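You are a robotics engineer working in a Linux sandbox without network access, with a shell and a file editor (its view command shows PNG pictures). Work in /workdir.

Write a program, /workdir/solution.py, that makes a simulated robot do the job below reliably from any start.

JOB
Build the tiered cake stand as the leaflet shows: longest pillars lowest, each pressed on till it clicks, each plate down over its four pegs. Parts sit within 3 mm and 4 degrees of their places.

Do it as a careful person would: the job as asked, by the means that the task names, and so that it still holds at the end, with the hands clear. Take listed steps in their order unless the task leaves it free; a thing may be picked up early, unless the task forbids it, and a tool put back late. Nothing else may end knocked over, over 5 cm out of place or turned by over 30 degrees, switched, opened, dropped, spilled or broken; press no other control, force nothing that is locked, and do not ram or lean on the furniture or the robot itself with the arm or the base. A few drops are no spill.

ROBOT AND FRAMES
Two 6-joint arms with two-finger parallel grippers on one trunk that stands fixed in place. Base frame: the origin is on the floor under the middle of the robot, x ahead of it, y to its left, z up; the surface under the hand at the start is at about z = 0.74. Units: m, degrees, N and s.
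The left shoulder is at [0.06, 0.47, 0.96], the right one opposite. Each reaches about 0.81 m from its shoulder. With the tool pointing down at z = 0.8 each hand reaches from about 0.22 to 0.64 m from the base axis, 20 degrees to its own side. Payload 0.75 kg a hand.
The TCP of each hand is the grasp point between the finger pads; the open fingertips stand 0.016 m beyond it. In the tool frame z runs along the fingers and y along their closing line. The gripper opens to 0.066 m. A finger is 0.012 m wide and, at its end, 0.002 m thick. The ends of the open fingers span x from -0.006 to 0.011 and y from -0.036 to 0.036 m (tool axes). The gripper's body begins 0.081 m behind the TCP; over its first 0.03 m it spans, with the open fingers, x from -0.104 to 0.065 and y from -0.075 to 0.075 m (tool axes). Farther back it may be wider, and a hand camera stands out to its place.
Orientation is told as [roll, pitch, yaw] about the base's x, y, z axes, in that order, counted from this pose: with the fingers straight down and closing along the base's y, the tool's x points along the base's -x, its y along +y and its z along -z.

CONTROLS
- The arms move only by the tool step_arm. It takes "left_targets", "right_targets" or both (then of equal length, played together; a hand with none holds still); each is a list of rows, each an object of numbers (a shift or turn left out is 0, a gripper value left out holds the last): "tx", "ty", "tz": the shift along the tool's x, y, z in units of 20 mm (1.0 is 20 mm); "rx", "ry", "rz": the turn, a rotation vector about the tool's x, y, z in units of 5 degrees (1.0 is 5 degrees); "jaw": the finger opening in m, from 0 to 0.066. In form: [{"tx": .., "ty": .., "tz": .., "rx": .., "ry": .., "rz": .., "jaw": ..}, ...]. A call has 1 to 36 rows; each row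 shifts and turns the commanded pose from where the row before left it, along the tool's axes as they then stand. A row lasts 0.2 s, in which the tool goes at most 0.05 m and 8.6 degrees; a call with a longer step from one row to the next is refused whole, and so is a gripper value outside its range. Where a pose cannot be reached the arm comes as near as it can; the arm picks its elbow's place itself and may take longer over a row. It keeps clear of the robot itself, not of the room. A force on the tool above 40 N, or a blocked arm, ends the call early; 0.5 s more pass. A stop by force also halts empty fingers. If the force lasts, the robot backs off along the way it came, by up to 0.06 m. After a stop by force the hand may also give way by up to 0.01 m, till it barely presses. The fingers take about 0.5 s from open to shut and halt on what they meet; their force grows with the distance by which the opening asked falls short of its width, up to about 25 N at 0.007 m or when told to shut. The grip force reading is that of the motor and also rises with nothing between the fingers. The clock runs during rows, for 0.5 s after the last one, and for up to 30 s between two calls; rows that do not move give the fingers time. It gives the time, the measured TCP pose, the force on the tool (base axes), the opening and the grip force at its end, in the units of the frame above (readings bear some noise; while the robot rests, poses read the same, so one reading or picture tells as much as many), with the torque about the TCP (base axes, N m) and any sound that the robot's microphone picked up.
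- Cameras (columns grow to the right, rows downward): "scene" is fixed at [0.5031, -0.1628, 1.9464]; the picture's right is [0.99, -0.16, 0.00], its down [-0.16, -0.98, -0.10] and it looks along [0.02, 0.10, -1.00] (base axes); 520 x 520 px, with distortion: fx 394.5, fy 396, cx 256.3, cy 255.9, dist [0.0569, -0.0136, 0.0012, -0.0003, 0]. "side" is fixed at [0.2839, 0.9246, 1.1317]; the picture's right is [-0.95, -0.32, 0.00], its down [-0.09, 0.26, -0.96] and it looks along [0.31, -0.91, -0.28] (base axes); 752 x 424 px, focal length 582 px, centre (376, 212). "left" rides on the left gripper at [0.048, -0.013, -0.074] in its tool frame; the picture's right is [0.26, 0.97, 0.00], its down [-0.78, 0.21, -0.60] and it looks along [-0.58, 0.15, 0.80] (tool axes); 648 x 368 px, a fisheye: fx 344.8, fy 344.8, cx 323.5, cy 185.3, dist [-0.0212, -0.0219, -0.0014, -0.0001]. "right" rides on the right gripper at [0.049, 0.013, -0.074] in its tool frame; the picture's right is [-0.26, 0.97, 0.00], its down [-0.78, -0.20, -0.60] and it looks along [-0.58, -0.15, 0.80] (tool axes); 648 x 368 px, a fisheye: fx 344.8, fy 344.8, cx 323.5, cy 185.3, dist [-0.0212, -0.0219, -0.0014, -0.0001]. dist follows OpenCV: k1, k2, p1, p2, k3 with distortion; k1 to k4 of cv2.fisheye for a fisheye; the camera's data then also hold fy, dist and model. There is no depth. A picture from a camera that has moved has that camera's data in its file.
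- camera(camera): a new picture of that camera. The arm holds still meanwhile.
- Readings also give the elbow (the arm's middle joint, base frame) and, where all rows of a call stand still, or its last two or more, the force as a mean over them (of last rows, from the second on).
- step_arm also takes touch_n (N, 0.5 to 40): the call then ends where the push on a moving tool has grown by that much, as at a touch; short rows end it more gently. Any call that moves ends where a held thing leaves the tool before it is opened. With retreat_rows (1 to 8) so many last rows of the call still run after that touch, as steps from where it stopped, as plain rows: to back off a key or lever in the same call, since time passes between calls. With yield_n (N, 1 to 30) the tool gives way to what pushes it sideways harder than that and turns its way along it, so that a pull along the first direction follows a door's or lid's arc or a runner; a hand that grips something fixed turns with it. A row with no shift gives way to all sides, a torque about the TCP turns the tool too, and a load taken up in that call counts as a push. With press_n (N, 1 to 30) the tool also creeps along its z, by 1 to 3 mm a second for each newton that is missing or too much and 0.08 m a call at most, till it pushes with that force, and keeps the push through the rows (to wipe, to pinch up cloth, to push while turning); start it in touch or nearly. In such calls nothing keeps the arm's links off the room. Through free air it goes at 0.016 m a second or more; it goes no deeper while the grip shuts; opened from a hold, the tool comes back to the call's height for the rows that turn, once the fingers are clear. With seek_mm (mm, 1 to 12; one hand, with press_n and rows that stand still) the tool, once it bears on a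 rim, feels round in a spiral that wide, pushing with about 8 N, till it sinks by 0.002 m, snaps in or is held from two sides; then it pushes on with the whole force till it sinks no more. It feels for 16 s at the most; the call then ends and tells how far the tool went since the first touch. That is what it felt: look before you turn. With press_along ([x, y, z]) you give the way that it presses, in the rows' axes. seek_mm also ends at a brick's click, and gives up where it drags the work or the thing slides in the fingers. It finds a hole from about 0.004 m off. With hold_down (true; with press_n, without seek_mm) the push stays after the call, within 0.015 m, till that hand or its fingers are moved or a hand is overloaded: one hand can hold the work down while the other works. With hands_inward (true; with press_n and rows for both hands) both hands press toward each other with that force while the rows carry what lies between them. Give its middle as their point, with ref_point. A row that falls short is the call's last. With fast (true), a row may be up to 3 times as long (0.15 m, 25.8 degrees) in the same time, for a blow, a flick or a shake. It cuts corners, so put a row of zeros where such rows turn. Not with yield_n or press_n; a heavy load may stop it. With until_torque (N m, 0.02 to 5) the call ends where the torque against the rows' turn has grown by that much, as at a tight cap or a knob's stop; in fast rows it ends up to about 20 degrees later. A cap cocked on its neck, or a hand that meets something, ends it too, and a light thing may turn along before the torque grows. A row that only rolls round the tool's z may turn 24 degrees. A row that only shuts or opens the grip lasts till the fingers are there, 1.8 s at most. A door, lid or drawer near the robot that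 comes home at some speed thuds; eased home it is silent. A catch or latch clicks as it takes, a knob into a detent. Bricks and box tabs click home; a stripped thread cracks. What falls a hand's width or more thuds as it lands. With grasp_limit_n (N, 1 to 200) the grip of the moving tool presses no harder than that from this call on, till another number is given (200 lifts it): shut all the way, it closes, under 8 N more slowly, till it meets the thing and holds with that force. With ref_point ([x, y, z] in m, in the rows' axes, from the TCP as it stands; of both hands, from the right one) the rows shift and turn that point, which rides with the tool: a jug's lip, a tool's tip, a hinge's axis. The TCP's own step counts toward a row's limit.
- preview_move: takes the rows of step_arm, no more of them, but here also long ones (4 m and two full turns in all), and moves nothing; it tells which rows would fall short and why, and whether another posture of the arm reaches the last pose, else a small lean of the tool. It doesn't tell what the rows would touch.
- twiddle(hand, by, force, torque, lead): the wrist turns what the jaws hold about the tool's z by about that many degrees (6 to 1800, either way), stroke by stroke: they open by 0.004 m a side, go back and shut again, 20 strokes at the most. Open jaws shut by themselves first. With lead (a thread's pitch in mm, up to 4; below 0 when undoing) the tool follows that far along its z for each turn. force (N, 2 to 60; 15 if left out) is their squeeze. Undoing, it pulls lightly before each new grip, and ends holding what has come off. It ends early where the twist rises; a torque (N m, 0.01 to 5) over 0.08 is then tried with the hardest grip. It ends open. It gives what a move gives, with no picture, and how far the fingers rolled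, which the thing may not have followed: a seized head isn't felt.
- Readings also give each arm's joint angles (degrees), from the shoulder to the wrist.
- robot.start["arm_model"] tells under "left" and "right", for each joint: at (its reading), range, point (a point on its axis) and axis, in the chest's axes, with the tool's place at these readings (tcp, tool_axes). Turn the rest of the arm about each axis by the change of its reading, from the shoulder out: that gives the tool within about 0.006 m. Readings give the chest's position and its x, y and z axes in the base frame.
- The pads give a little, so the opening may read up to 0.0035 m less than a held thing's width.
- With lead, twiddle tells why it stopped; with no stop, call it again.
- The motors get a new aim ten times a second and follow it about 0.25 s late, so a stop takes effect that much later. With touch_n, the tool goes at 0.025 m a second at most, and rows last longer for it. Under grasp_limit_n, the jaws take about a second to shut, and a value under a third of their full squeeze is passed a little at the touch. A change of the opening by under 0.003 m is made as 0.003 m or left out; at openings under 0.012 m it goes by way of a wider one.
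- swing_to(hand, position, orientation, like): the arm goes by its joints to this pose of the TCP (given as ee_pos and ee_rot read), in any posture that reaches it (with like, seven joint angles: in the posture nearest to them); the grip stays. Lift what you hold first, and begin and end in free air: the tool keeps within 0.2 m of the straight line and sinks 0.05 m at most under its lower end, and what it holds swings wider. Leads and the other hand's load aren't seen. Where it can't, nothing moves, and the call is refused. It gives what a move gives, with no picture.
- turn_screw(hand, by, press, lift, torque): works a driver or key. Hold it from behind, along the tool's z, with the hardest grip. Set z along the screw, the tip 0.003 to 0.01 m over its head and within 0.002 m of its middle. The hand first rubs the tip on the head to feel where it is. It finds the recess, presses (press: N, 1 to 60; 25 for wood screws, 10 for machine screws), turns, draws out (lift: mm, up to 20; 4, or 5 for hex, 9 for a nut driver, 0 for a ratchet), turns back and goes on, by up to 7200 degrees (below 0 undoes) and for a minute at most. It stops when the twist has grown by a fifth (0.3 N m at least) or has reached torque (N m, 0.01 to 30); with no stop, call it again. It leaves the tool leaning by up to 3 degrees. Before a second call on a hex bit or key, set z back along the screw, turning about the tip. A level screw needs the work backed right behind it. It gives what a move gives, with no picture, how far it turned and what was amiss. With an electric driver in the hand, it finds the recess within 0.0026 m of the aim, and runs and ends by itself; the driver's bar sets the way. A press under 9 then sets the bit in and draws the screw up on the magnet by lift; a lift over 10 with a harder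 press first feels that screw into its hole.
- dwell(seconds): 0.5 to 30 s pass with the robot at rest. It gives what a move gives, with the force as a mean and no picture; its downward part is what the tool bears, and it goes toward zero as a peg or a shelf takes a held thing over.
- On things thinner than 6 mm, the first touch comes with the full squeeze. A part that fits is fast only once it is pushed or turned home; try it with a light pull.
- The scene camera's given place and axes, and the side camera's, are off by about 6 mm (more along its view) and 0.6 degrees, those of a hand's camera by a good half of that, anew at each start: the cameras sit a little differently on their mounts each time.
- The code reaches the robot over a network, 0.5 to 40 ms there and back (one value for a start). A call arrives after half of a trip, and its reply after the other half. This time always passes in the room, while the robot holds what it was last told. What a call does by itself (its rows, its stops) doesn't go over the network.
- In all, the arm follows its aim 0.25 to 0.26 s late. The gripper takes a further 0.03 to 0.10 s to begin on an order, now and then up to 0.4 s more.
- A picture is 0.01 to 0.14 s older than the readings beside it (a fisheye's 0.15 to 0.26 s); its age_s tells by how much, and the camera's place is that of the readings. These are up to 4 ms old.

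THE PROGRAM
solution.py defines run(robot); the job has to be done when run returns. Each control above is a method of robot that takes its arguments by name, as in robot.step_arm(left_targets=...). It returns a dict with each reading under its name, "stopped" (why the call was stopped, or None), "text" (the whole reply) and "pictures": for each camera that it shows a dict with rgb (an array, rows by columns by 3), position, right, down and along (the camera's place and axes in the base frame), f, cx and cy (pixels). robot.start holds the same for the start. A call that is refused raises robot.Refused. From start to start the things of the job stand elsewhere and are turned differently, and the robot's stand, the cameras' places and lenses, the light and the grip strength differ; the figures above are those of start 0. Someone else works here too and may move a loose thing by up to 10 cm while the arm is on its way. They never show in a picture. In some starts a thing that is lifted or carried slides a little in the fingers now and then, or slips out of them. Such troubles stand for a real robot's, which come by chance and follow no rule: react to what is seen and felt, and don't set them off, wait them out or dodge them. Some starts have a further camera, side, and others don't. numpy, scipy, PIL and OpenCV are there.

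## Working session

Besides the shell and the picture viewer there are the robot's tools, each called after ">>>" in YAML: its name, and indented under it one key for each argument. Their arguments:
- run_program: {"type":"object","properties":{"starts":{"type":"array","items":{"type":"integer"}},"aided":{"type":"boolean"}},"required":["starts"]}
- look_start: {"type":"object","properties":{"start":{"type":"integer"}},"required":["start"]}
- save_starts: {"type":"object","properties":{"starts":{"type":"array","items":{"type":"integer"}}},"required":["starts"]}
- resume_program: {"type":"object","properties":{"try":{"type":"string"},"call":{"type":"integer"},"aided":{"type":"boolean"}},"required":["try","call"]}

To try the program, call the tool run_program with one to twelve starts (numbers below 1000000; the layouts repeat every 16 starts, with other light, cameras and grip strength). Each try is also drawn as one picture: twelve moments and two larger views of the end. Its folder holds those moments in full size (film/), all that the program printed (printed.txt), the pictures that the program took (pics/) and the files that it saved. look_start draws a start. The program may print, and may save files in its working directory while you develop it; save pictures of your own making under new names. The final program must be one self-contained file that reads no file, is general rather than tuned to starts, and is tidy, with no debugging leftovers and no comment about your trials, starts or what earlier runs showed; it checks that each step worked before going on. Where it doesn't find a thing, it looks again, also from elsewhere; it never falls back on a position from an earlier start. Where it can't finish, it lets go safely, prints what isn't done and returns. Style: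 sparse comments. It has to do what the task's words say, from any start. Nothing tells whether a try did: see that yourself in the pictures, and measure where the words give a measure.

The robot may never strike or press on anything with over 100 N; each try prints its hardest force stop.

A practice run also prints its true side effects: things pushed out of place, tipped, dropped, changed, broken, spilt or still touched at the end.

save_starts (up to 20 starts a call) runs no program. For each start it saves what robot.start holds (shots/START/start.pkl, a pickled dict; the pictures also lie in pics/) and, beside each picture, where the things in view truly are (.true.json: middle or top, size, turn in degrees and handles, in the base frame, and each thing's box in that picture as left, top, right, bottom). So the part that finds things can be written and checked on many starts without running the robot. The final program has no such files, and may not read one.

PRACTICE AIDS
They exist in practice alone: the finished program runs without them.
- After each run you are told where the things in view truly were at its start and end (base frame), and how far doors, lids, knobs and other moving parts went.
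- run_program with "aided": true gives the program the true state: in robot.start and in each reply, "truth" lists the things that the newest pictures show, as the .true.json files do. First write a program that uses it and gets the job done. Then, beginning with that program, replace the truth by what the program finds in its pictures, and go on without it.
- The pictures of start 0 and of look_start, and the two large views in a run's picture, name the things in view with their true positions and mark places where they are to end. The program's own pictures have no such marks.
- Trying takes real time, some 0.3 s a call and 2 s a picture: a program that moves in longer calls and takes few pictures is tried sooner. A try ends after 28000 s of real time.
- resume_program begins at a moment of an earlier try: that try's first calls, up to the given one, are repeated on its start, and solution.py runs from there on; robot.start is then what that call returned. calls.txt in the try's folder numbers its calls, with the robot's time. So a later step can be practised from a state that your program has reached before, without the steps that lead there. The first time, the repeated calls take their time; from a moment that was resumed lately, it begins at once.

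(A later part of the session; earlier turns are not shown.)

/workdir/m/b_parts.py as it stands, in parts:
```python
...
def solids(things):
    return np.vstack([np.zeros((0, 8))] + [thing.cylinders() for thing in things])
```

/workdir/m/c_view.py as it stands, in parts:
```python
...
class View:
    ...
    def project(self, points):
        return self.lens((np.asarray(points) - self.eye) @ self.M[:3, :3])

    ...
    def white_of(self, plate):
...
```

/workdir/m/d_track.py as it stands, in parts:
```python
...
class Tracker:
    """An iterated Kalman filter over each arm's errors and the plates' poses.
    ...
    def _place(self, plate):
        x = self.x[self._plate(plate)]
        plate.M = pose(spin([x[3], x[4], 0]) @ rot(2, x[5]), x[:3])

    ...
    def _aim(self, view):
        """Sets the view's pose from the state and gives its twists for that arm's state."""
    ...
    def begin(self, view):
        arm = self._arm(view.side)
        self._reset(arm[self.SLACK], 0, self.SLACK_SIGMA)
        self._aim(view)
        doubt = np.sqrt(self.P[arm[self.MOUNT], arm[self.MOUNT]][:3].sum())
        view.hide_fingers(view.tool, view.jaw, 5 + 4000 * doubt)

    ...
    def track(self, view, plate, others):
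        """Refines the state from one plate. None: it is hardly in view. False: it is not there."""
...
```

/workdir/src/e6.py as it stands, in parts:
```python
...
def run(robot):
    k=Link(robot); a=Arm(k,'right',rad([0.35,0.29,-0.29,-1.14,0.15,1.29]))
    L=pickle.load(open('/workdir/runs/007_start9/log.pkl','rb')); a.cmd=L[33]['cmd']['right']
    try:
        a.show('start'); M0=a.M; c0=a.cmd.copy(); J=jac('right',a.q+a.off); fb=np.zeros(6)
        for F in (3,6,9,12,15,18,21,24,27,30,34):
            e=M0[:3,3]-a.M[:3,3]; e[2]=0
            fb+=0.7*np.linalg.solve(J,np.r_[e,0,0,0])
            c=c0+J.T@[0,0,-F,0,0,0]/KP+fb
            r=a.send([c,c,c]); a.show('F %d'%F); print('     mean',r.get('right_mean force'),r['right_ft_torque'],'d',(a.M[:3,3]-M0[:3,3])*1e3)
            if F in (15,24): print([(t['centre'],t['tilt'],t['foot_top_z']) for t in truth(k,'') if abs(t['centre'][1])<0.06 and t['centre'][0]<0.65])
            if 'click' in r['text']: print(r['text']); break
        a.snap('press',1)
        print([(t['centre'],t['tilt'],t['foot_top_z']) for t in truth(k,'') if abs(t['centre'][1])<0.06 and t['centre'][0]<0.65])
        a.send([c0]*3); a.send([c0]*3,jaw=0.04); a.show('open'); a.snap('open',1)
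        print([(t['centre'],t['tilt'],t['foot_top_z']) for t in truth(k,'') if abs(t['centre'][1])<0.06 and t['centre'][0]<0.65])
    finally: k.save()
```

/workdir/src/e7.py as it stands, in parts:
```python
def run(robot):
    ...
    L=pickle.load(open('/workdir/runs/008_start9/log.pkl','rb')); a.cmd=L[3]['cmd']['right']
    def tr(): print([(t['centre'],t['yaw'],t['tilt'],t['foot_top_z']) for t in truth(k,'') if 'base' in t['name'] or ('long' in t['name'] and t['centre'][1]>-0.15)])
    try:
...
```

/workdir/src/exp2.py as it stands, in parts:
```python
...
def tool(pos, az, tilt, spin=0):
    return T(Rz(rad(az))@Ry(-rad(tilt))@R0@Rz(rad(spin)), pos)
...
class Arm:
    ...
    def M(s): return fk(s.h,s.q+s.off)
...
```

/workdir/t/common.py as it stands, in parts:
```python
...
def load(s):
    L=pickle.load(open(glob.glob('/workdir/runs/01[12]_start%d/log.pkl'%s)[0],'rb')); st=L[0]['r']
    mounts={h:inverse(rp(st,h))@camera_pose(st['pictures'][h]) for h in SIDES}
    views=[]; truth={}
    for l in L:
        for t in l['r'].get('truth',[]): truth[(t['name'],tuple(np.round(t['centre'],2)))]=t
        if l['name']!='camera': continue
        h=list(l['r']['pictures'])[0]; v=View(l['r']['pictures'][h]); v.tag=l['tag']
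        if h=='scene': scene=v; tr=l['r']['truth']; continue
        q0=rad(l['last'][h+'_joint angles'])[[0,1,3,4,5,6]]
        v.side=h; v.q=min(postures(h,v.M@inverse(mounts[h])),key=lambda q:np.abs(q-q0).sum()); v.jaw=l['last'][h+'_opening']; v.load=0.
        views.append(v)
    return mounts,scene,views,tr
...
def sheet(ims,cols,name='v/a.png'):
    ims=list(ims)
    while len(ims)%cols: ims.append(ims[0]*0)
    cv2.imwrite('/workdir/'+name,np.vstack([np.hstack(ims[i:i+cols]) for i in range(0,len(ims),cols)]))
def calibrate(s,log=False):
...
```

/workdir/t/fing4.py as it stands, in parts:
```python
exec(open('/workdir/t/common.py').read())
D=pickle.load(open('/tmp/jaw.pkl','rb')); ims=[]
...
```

View /workdir/start0/pics/000_scene.png

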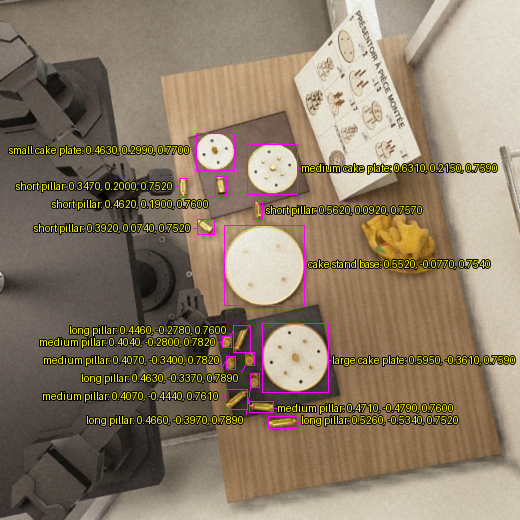

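```bash
cd /workdir; cat > t/sh1.py <<'E'
exec(open('/workdir/t/common.py').read())
s=int(sys.argv[1]); mounts,scene,views,tr=load(s)
ims=[]
for v in views:
    if v.side==sys.argv[2]:
        im=v.rgb[...,::-1].copy(); cv2.putText(im,v.tag,(5,20),0,0.7,(0,0,255),2); ims.append(im)
sheet(ims,3)
for t in tr: print({k:v for k,v in t.items() if k in('name','centre','tilt','turn','yaw','axis','foot_top_z')}) if t is tr[0] or t is tr[8] else 0
print(tr[8])
E
python t/sh1.py 24 right
```

```text
{'name': 'cake stand base', 'centre': [0.503, -0.073, 0.754], 'yaw': 103.0, 'tilt': 0, 'foot_top_z': [0.74, 0.768]}
{'name': 'medium pillar', 'centre': [0.494, -0.524, 0.757], 'yaw': -18.0, 'tilt': 81, 'foot_top_z': [0.737, 0.777]}
{'name': 'medium pillar', 'centre': [0.494, -0.524, 0.757], 'size': [0.025, 0.025, 0.068], 'yaw': -18.0, 'tilt': 81, 'foot_top_z': [0.737, 0.777]}
```

View /workdir/v/a.png

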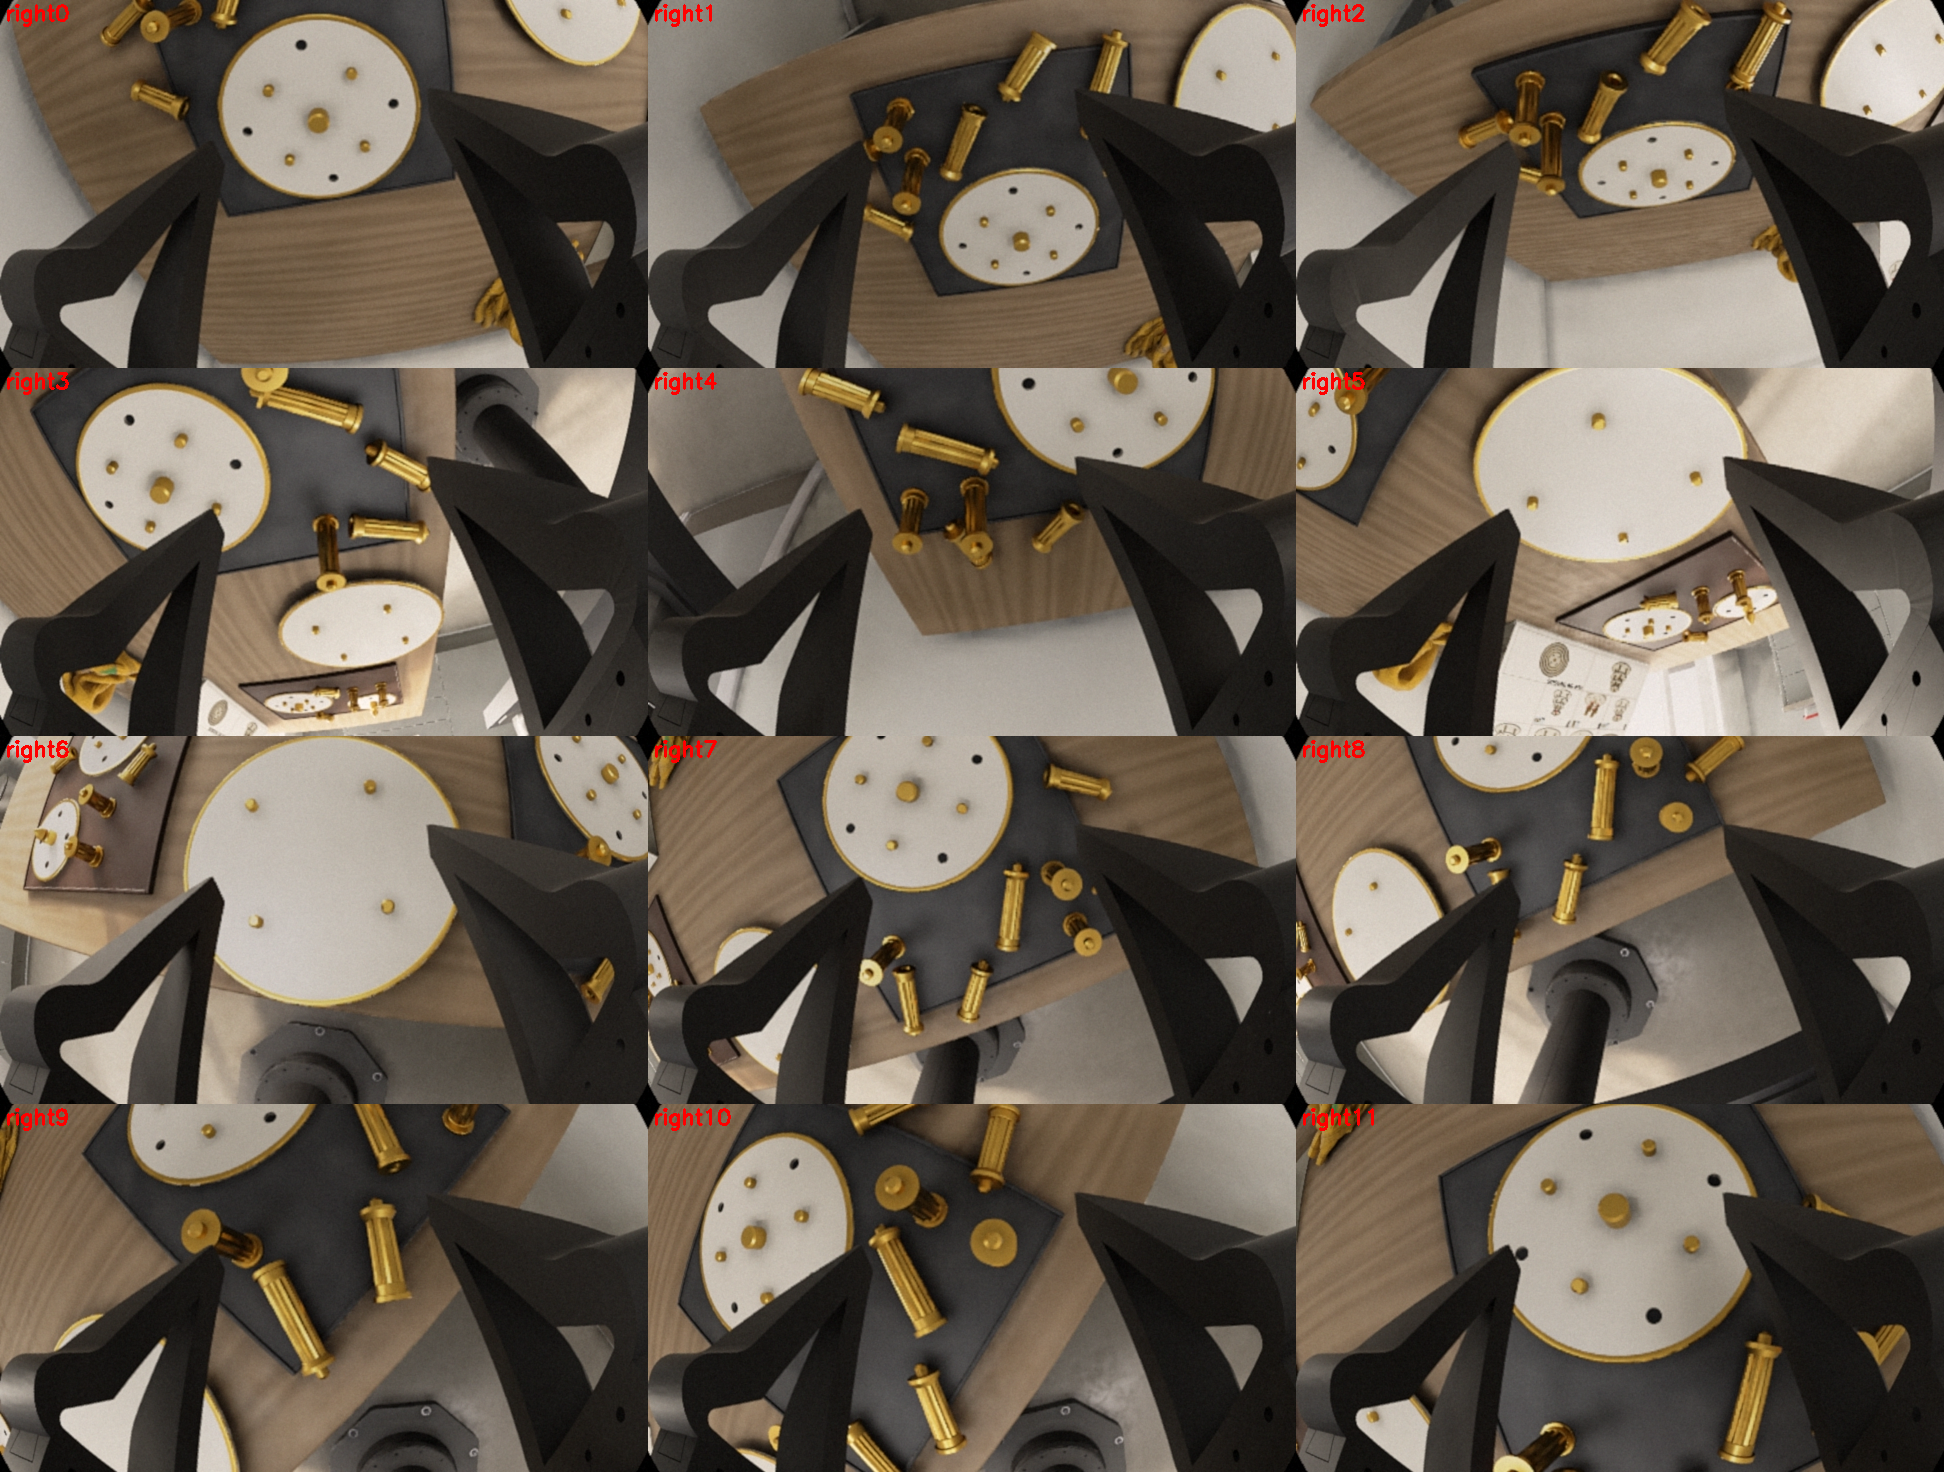

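```bash
cd /workdir; cat > t/cache.py <<'E'
exec(open('/workdir/t/common.py').read())
os.makedirs('/workdir/t/cache',exist_ok=True)
for s in range(16,32):
    K,scene,views,tr=calibrate(s)
    out=[]
    for v in views:
        K.begin(v); x,P=K.x.copy(),K.P.copy(); ws=[]
        for p in sorted(K.plates,key=lambda p:norm(v.project(p.M[:3,3])-[324,130])):
            if K.track(v,p,solids([o for o in K.plates if o is not p])): ws.append(v.white_of(p))
        K._aim(v); out.append(dict(M=v.M.copy(),tool=v.tool.copy(),ws=ws,free=np.packbits(v.free)))
        K.x,K.P=x,P
        for p in K.plates: K._place(p)
    pickle.dump(dict(views=out,plates=[p.M for p in K.plates],x=K.x,P=K.P),open('/workdir/t/cache/%d.pkl'%s,'wb'))
    print(s,[ (v.tag,np.round(o['ws'][0]).astype(int).tolist()) for v,o in zip(views,out) if o['ws']][::4])
E
python t/cache.py; cat >> t/common.py <<'E'
def cached(s):
    mounts,scene,views,tr=load(s); c=pickle.load(open('/workdir/t/cache/%d.pkl'%s,'rb'))
    K=Tracker(mounts); K.x,K.P=c['x'],c['P']
    for p in K.plates: K._place(p); p.turn_known=True
    for v,o in zip(views,c['views']):
        v.M,v.tool,v.ws=o['M'],o['tool'],o['ws']; v.free=np.unpackbits(o['free']).reshape(v.free.shape)
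    return K,scene,views,tr
E
python t/sh1.py 26 left | tail -1
```

```text
16 [('right0', [218, 213, 206]), ('right4', [243, 237, 228]), ('right8', [218, 213, 207]), ('left3', [253, 231, 221]), ('left8', [253, 233, 224])]
17 [('right0', [202, 201, 197]), ('right4', [234, 234, 230]), ('right8', [228, 228, 227]), ('left3', [256, 248, 239]), ('left7', [233, 220, 214])]
18 [('right0', [255, 244, 227]), ('right4', [237, 227, 213]), ('right8', [248, 238, 224]), ('left3', [240, 242, 242]), ('left7', [245, 247, 247])]
19 [('right0', [222, 214, 198]), ('right4', [231, 222, 206]), ('right8', [211, 205, 193]), ('left3', [213, 210, 198]), ('left7', [220, 220, 217])]
20 [('right0', [186, 180, 168]), ('right4', [178, 172, 161]), ('right8', [210, 203, 190]), ('left3', [210, 209, 197]), ('left7', [227, 226, 216])]
21 [('right0', [229, 219, 200]), ('right4', [234, 223, 204]), ('right8', [224, 215, 197]), ('left3', [216, 216, 220]), ('left7', [228, 228, 233])]
22 [('right0', [204, 198, 192]), ('right4', [207, 201, 193]), ('right8', [230, 222, 216]), ('left3', [253, 251, 251]), ('left8', [256, 256, 256])]
23 [('right0', [255, 248, 227]), ('right4', [252, 240, 218]), ('right8', [255, 240, 224]), ('left3', [213, 205, 197]), ('left7', [255, 248, 241])]
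24 [('right0', [192, 183, 172]), ('right4', [184, 174, 162]), ('right8', [203, 194, 182]), ('left0', [232, 222, 210]), ('left5', [214, 204, 186]), ('left9', [234, 225, 216])]
25 [('right0', [197, 177, 160]), ('right4', [192, 173, 155]), ('right8', [233, 210, 192]), ('left0', [255, 256, 256]), ('left4', [256, 256, 256]), ('left8', [251, 256, 256])]
26 [('right0', [204, 187, 168]), ('right4', [213, 195, 176]), ('right8', [224, 206, 188]), ('left0', [256, 256, 255]), ('left5', [256, 255, 240]), ('left9', [256, 256, 256])]
27 [('right0', [222, 204, 191]), ('right4', [228, 210, 195]), ('right8', [235, 218, 204]), ('left0', [226, 238, 243]), ('left4', [254, 256, 256]), ('left8', [246, 256, 256])]
28 [('right0', [230, 221, 211]), ('right4', [217, 208, 199]), ('right8', [217, 209, 200]), ('left0', [249, 246, 237]), ('left4', [256, 256, 256]), ('left8', [256, 256, 256])]
29 [('right0', [256, 254, 240]), ('right4', [233, 219, 206]), ('right8', [256, 253, 240]), ('left0', [228, 241, 246]), ('left5', [208, 221, 224]), ('left9', [217, 231, 238])]
30 [('right0', [256, 252, 241]), ('right4', [256, 256, 247]), ('right8', [256, 256, 256]), ('left0', [214, 214, 214]), ('left4', [239, 241, 243]), ('left8', [237, 239, 243])]
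31 [('right0', [202, 197, 186]), ('right4', [205, 201, 189]), ('right8', [192, 190, 180]), ('left0', [242, 240, 233]), ('left4', [256, 256, 256]), ('left8', [244, 246, 246])]
{'name': 'medium pillar', 'centre': [0.508, -0.285, 0.782], 'size': [0.025, 0.025, 0.068], 'yaw': -90.0, 'tilt': 0, 'foot_top_z': [0.748, 0.816]}
```

View /workdir/v/a.png

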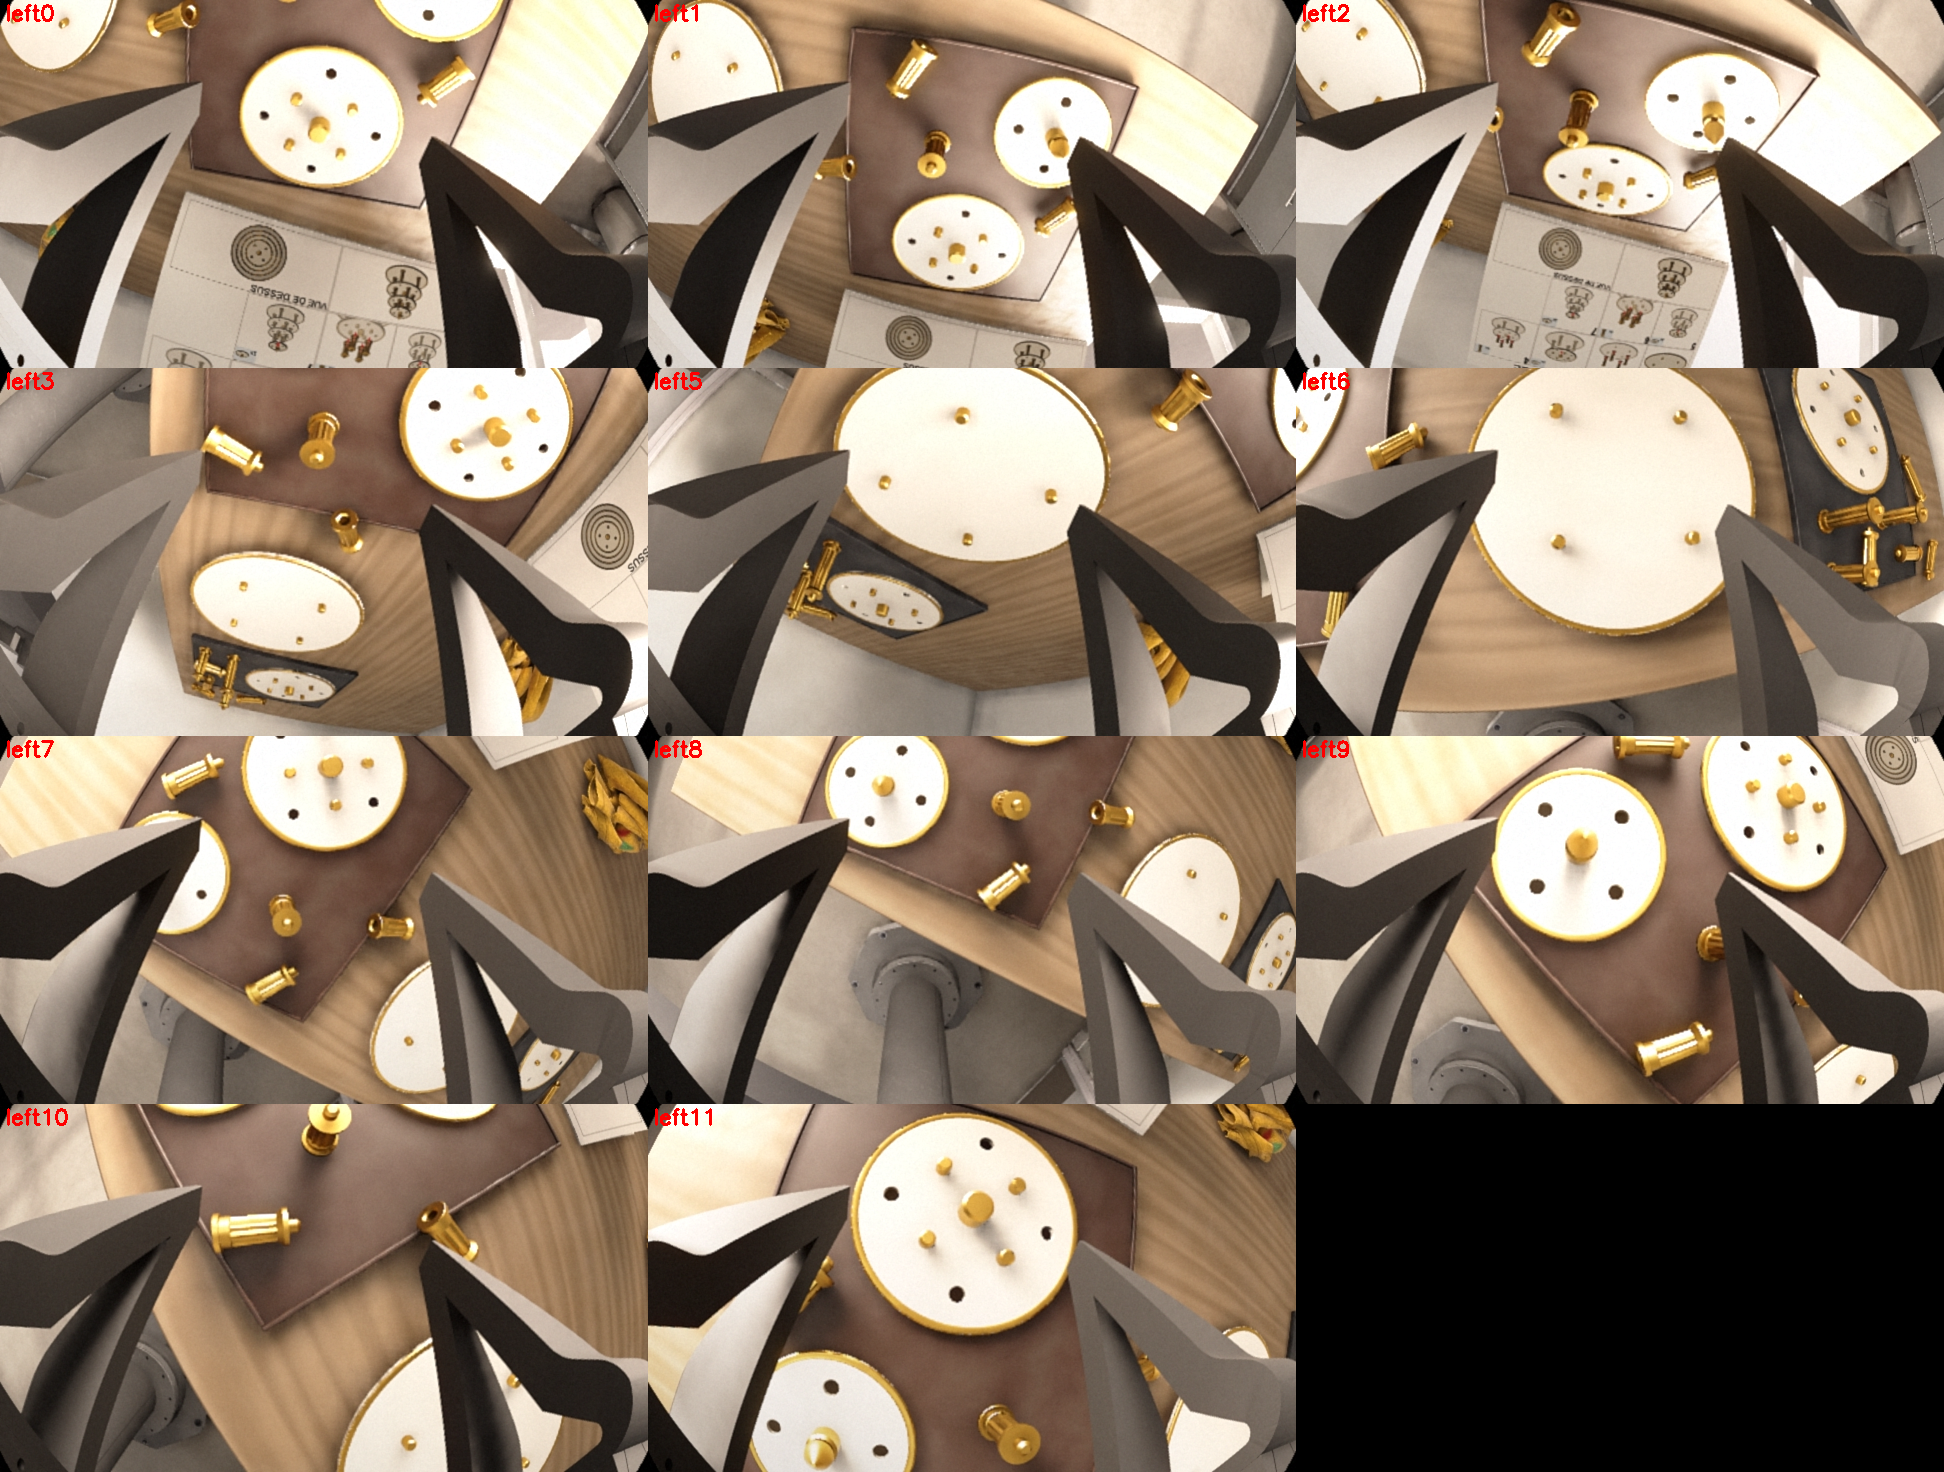

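```bash
cd /workdir; ls runs; ls runs/007_start9/pics | head -40; cat > t/sh2.py <<'E'
exec(open('/workdir/t/common.py').read())
L=pickle.load(open('/workdir/runs/007_start9/log.pkl','rb'))
ims=[]
for i,l in enumerate(L):
    if l['name']=='camera' and 'right' in l['r']['pictures']:
        im=np.asarray(l['r']['pictures']['right']['rgb'])[...,::-1].copy(); cv2.putText(im,l['tag']+' %d'%i,(5,20),0,0.7,(0,0,255),2); ims.append(im)
print(len(ims))
sheet(ims[:6],2)
mounts,scene,views,tr=load(24)
v=[v for v in views if v.tag=='right9'][0]
a=cv2.resize(v.rgb[70:290,160:440,::-1],None,fx=4,fy=4,interpolation=cv2.INTER_CUBIC)
cv2.imwrite('v/b.png',a)
E
python t/sh2.py
```

```text
002_start10
003_start0
004_start4
005_start14
005_start9
006_start9
007_start9
008_start9
009_start9
010_start9
011_start16
011_start17
011_start18
011_start19
011_start20
011_start21
011_start22
011_start23
012_start24
012_start25
012_start26
012_start27
012_start28
012_start29
012_start30
012_start31
000_left.json
000_left.png
000_right.json
000_right.png
000_scene.json
000_scene.png
000_side.json
000_side.png
008_right.json
008_right.png
009_side.json
009_side.png
017_right.json
017_right.png
018_side.json
018_side.png
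021_right.json
021_right.png
022_side.json
022_side.png
026_right.json
026_right.png
027_side.json
027_side.png
033_right.json
033_right.png
034_side.json
034_side.png
041_right.json
041_right.png
042_side.json
042_side.png
043_scene.json
043_scene.png
046_right.json
046_right.png
047_side.json
047_side.png
051_right.json
051_right.png
9
```

View /workdir/v/a.png

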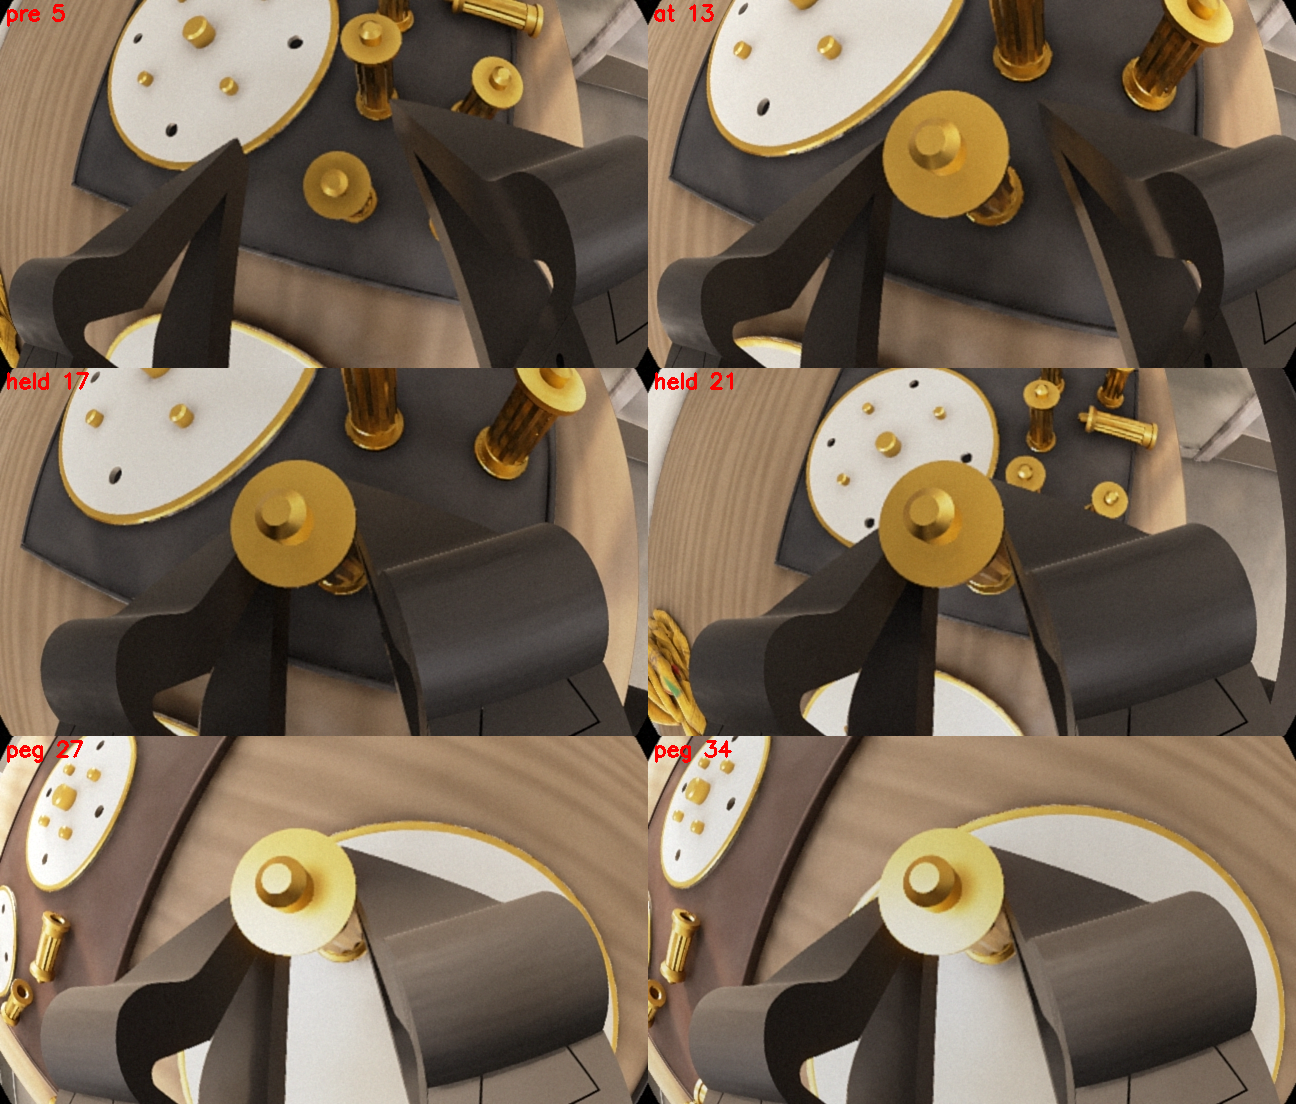

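View /workdir/v/b.png

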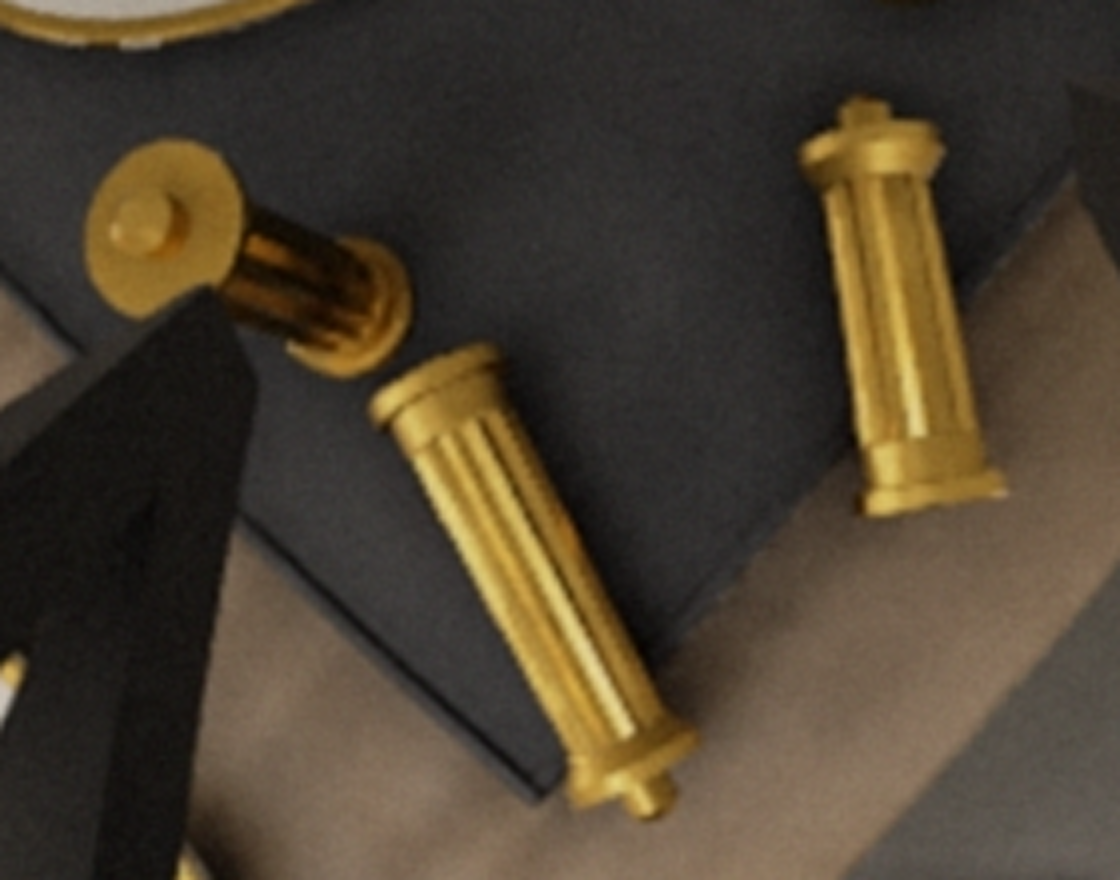

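```bash
cd /workdir; cat > t/g1.py <<'E'
exec(open('/workdir/t/common.py').read())
def gold(rgb):
    r,g,b=np.log(cv2.GaussianBlur(rgb.astype(np.float32),(0,0),0.8)+6).transpose(2,0,1)
    return g-b-0.6*(r-g)
ims=[]
for s,tags in ((24,['right9','right2']),(26,['left0','left9']),(25,['left3','right10']),(20,['right1','left2'])):
    mounts,scene,views,tr=load(s)
    for v in views:
        if v.tag in tags:
            g=gold(v.rgb); im=cv2.applyColorMap(np.clip(g*255/0.8,0,255).astype(np.uint8),cv2.COLORMAP_TURBO)
            ims+=[v.rgb[...,::-1][:260],im[:260]]
sheet(ims,4)
E
python t/g1.py
```

```text
(no output)
```

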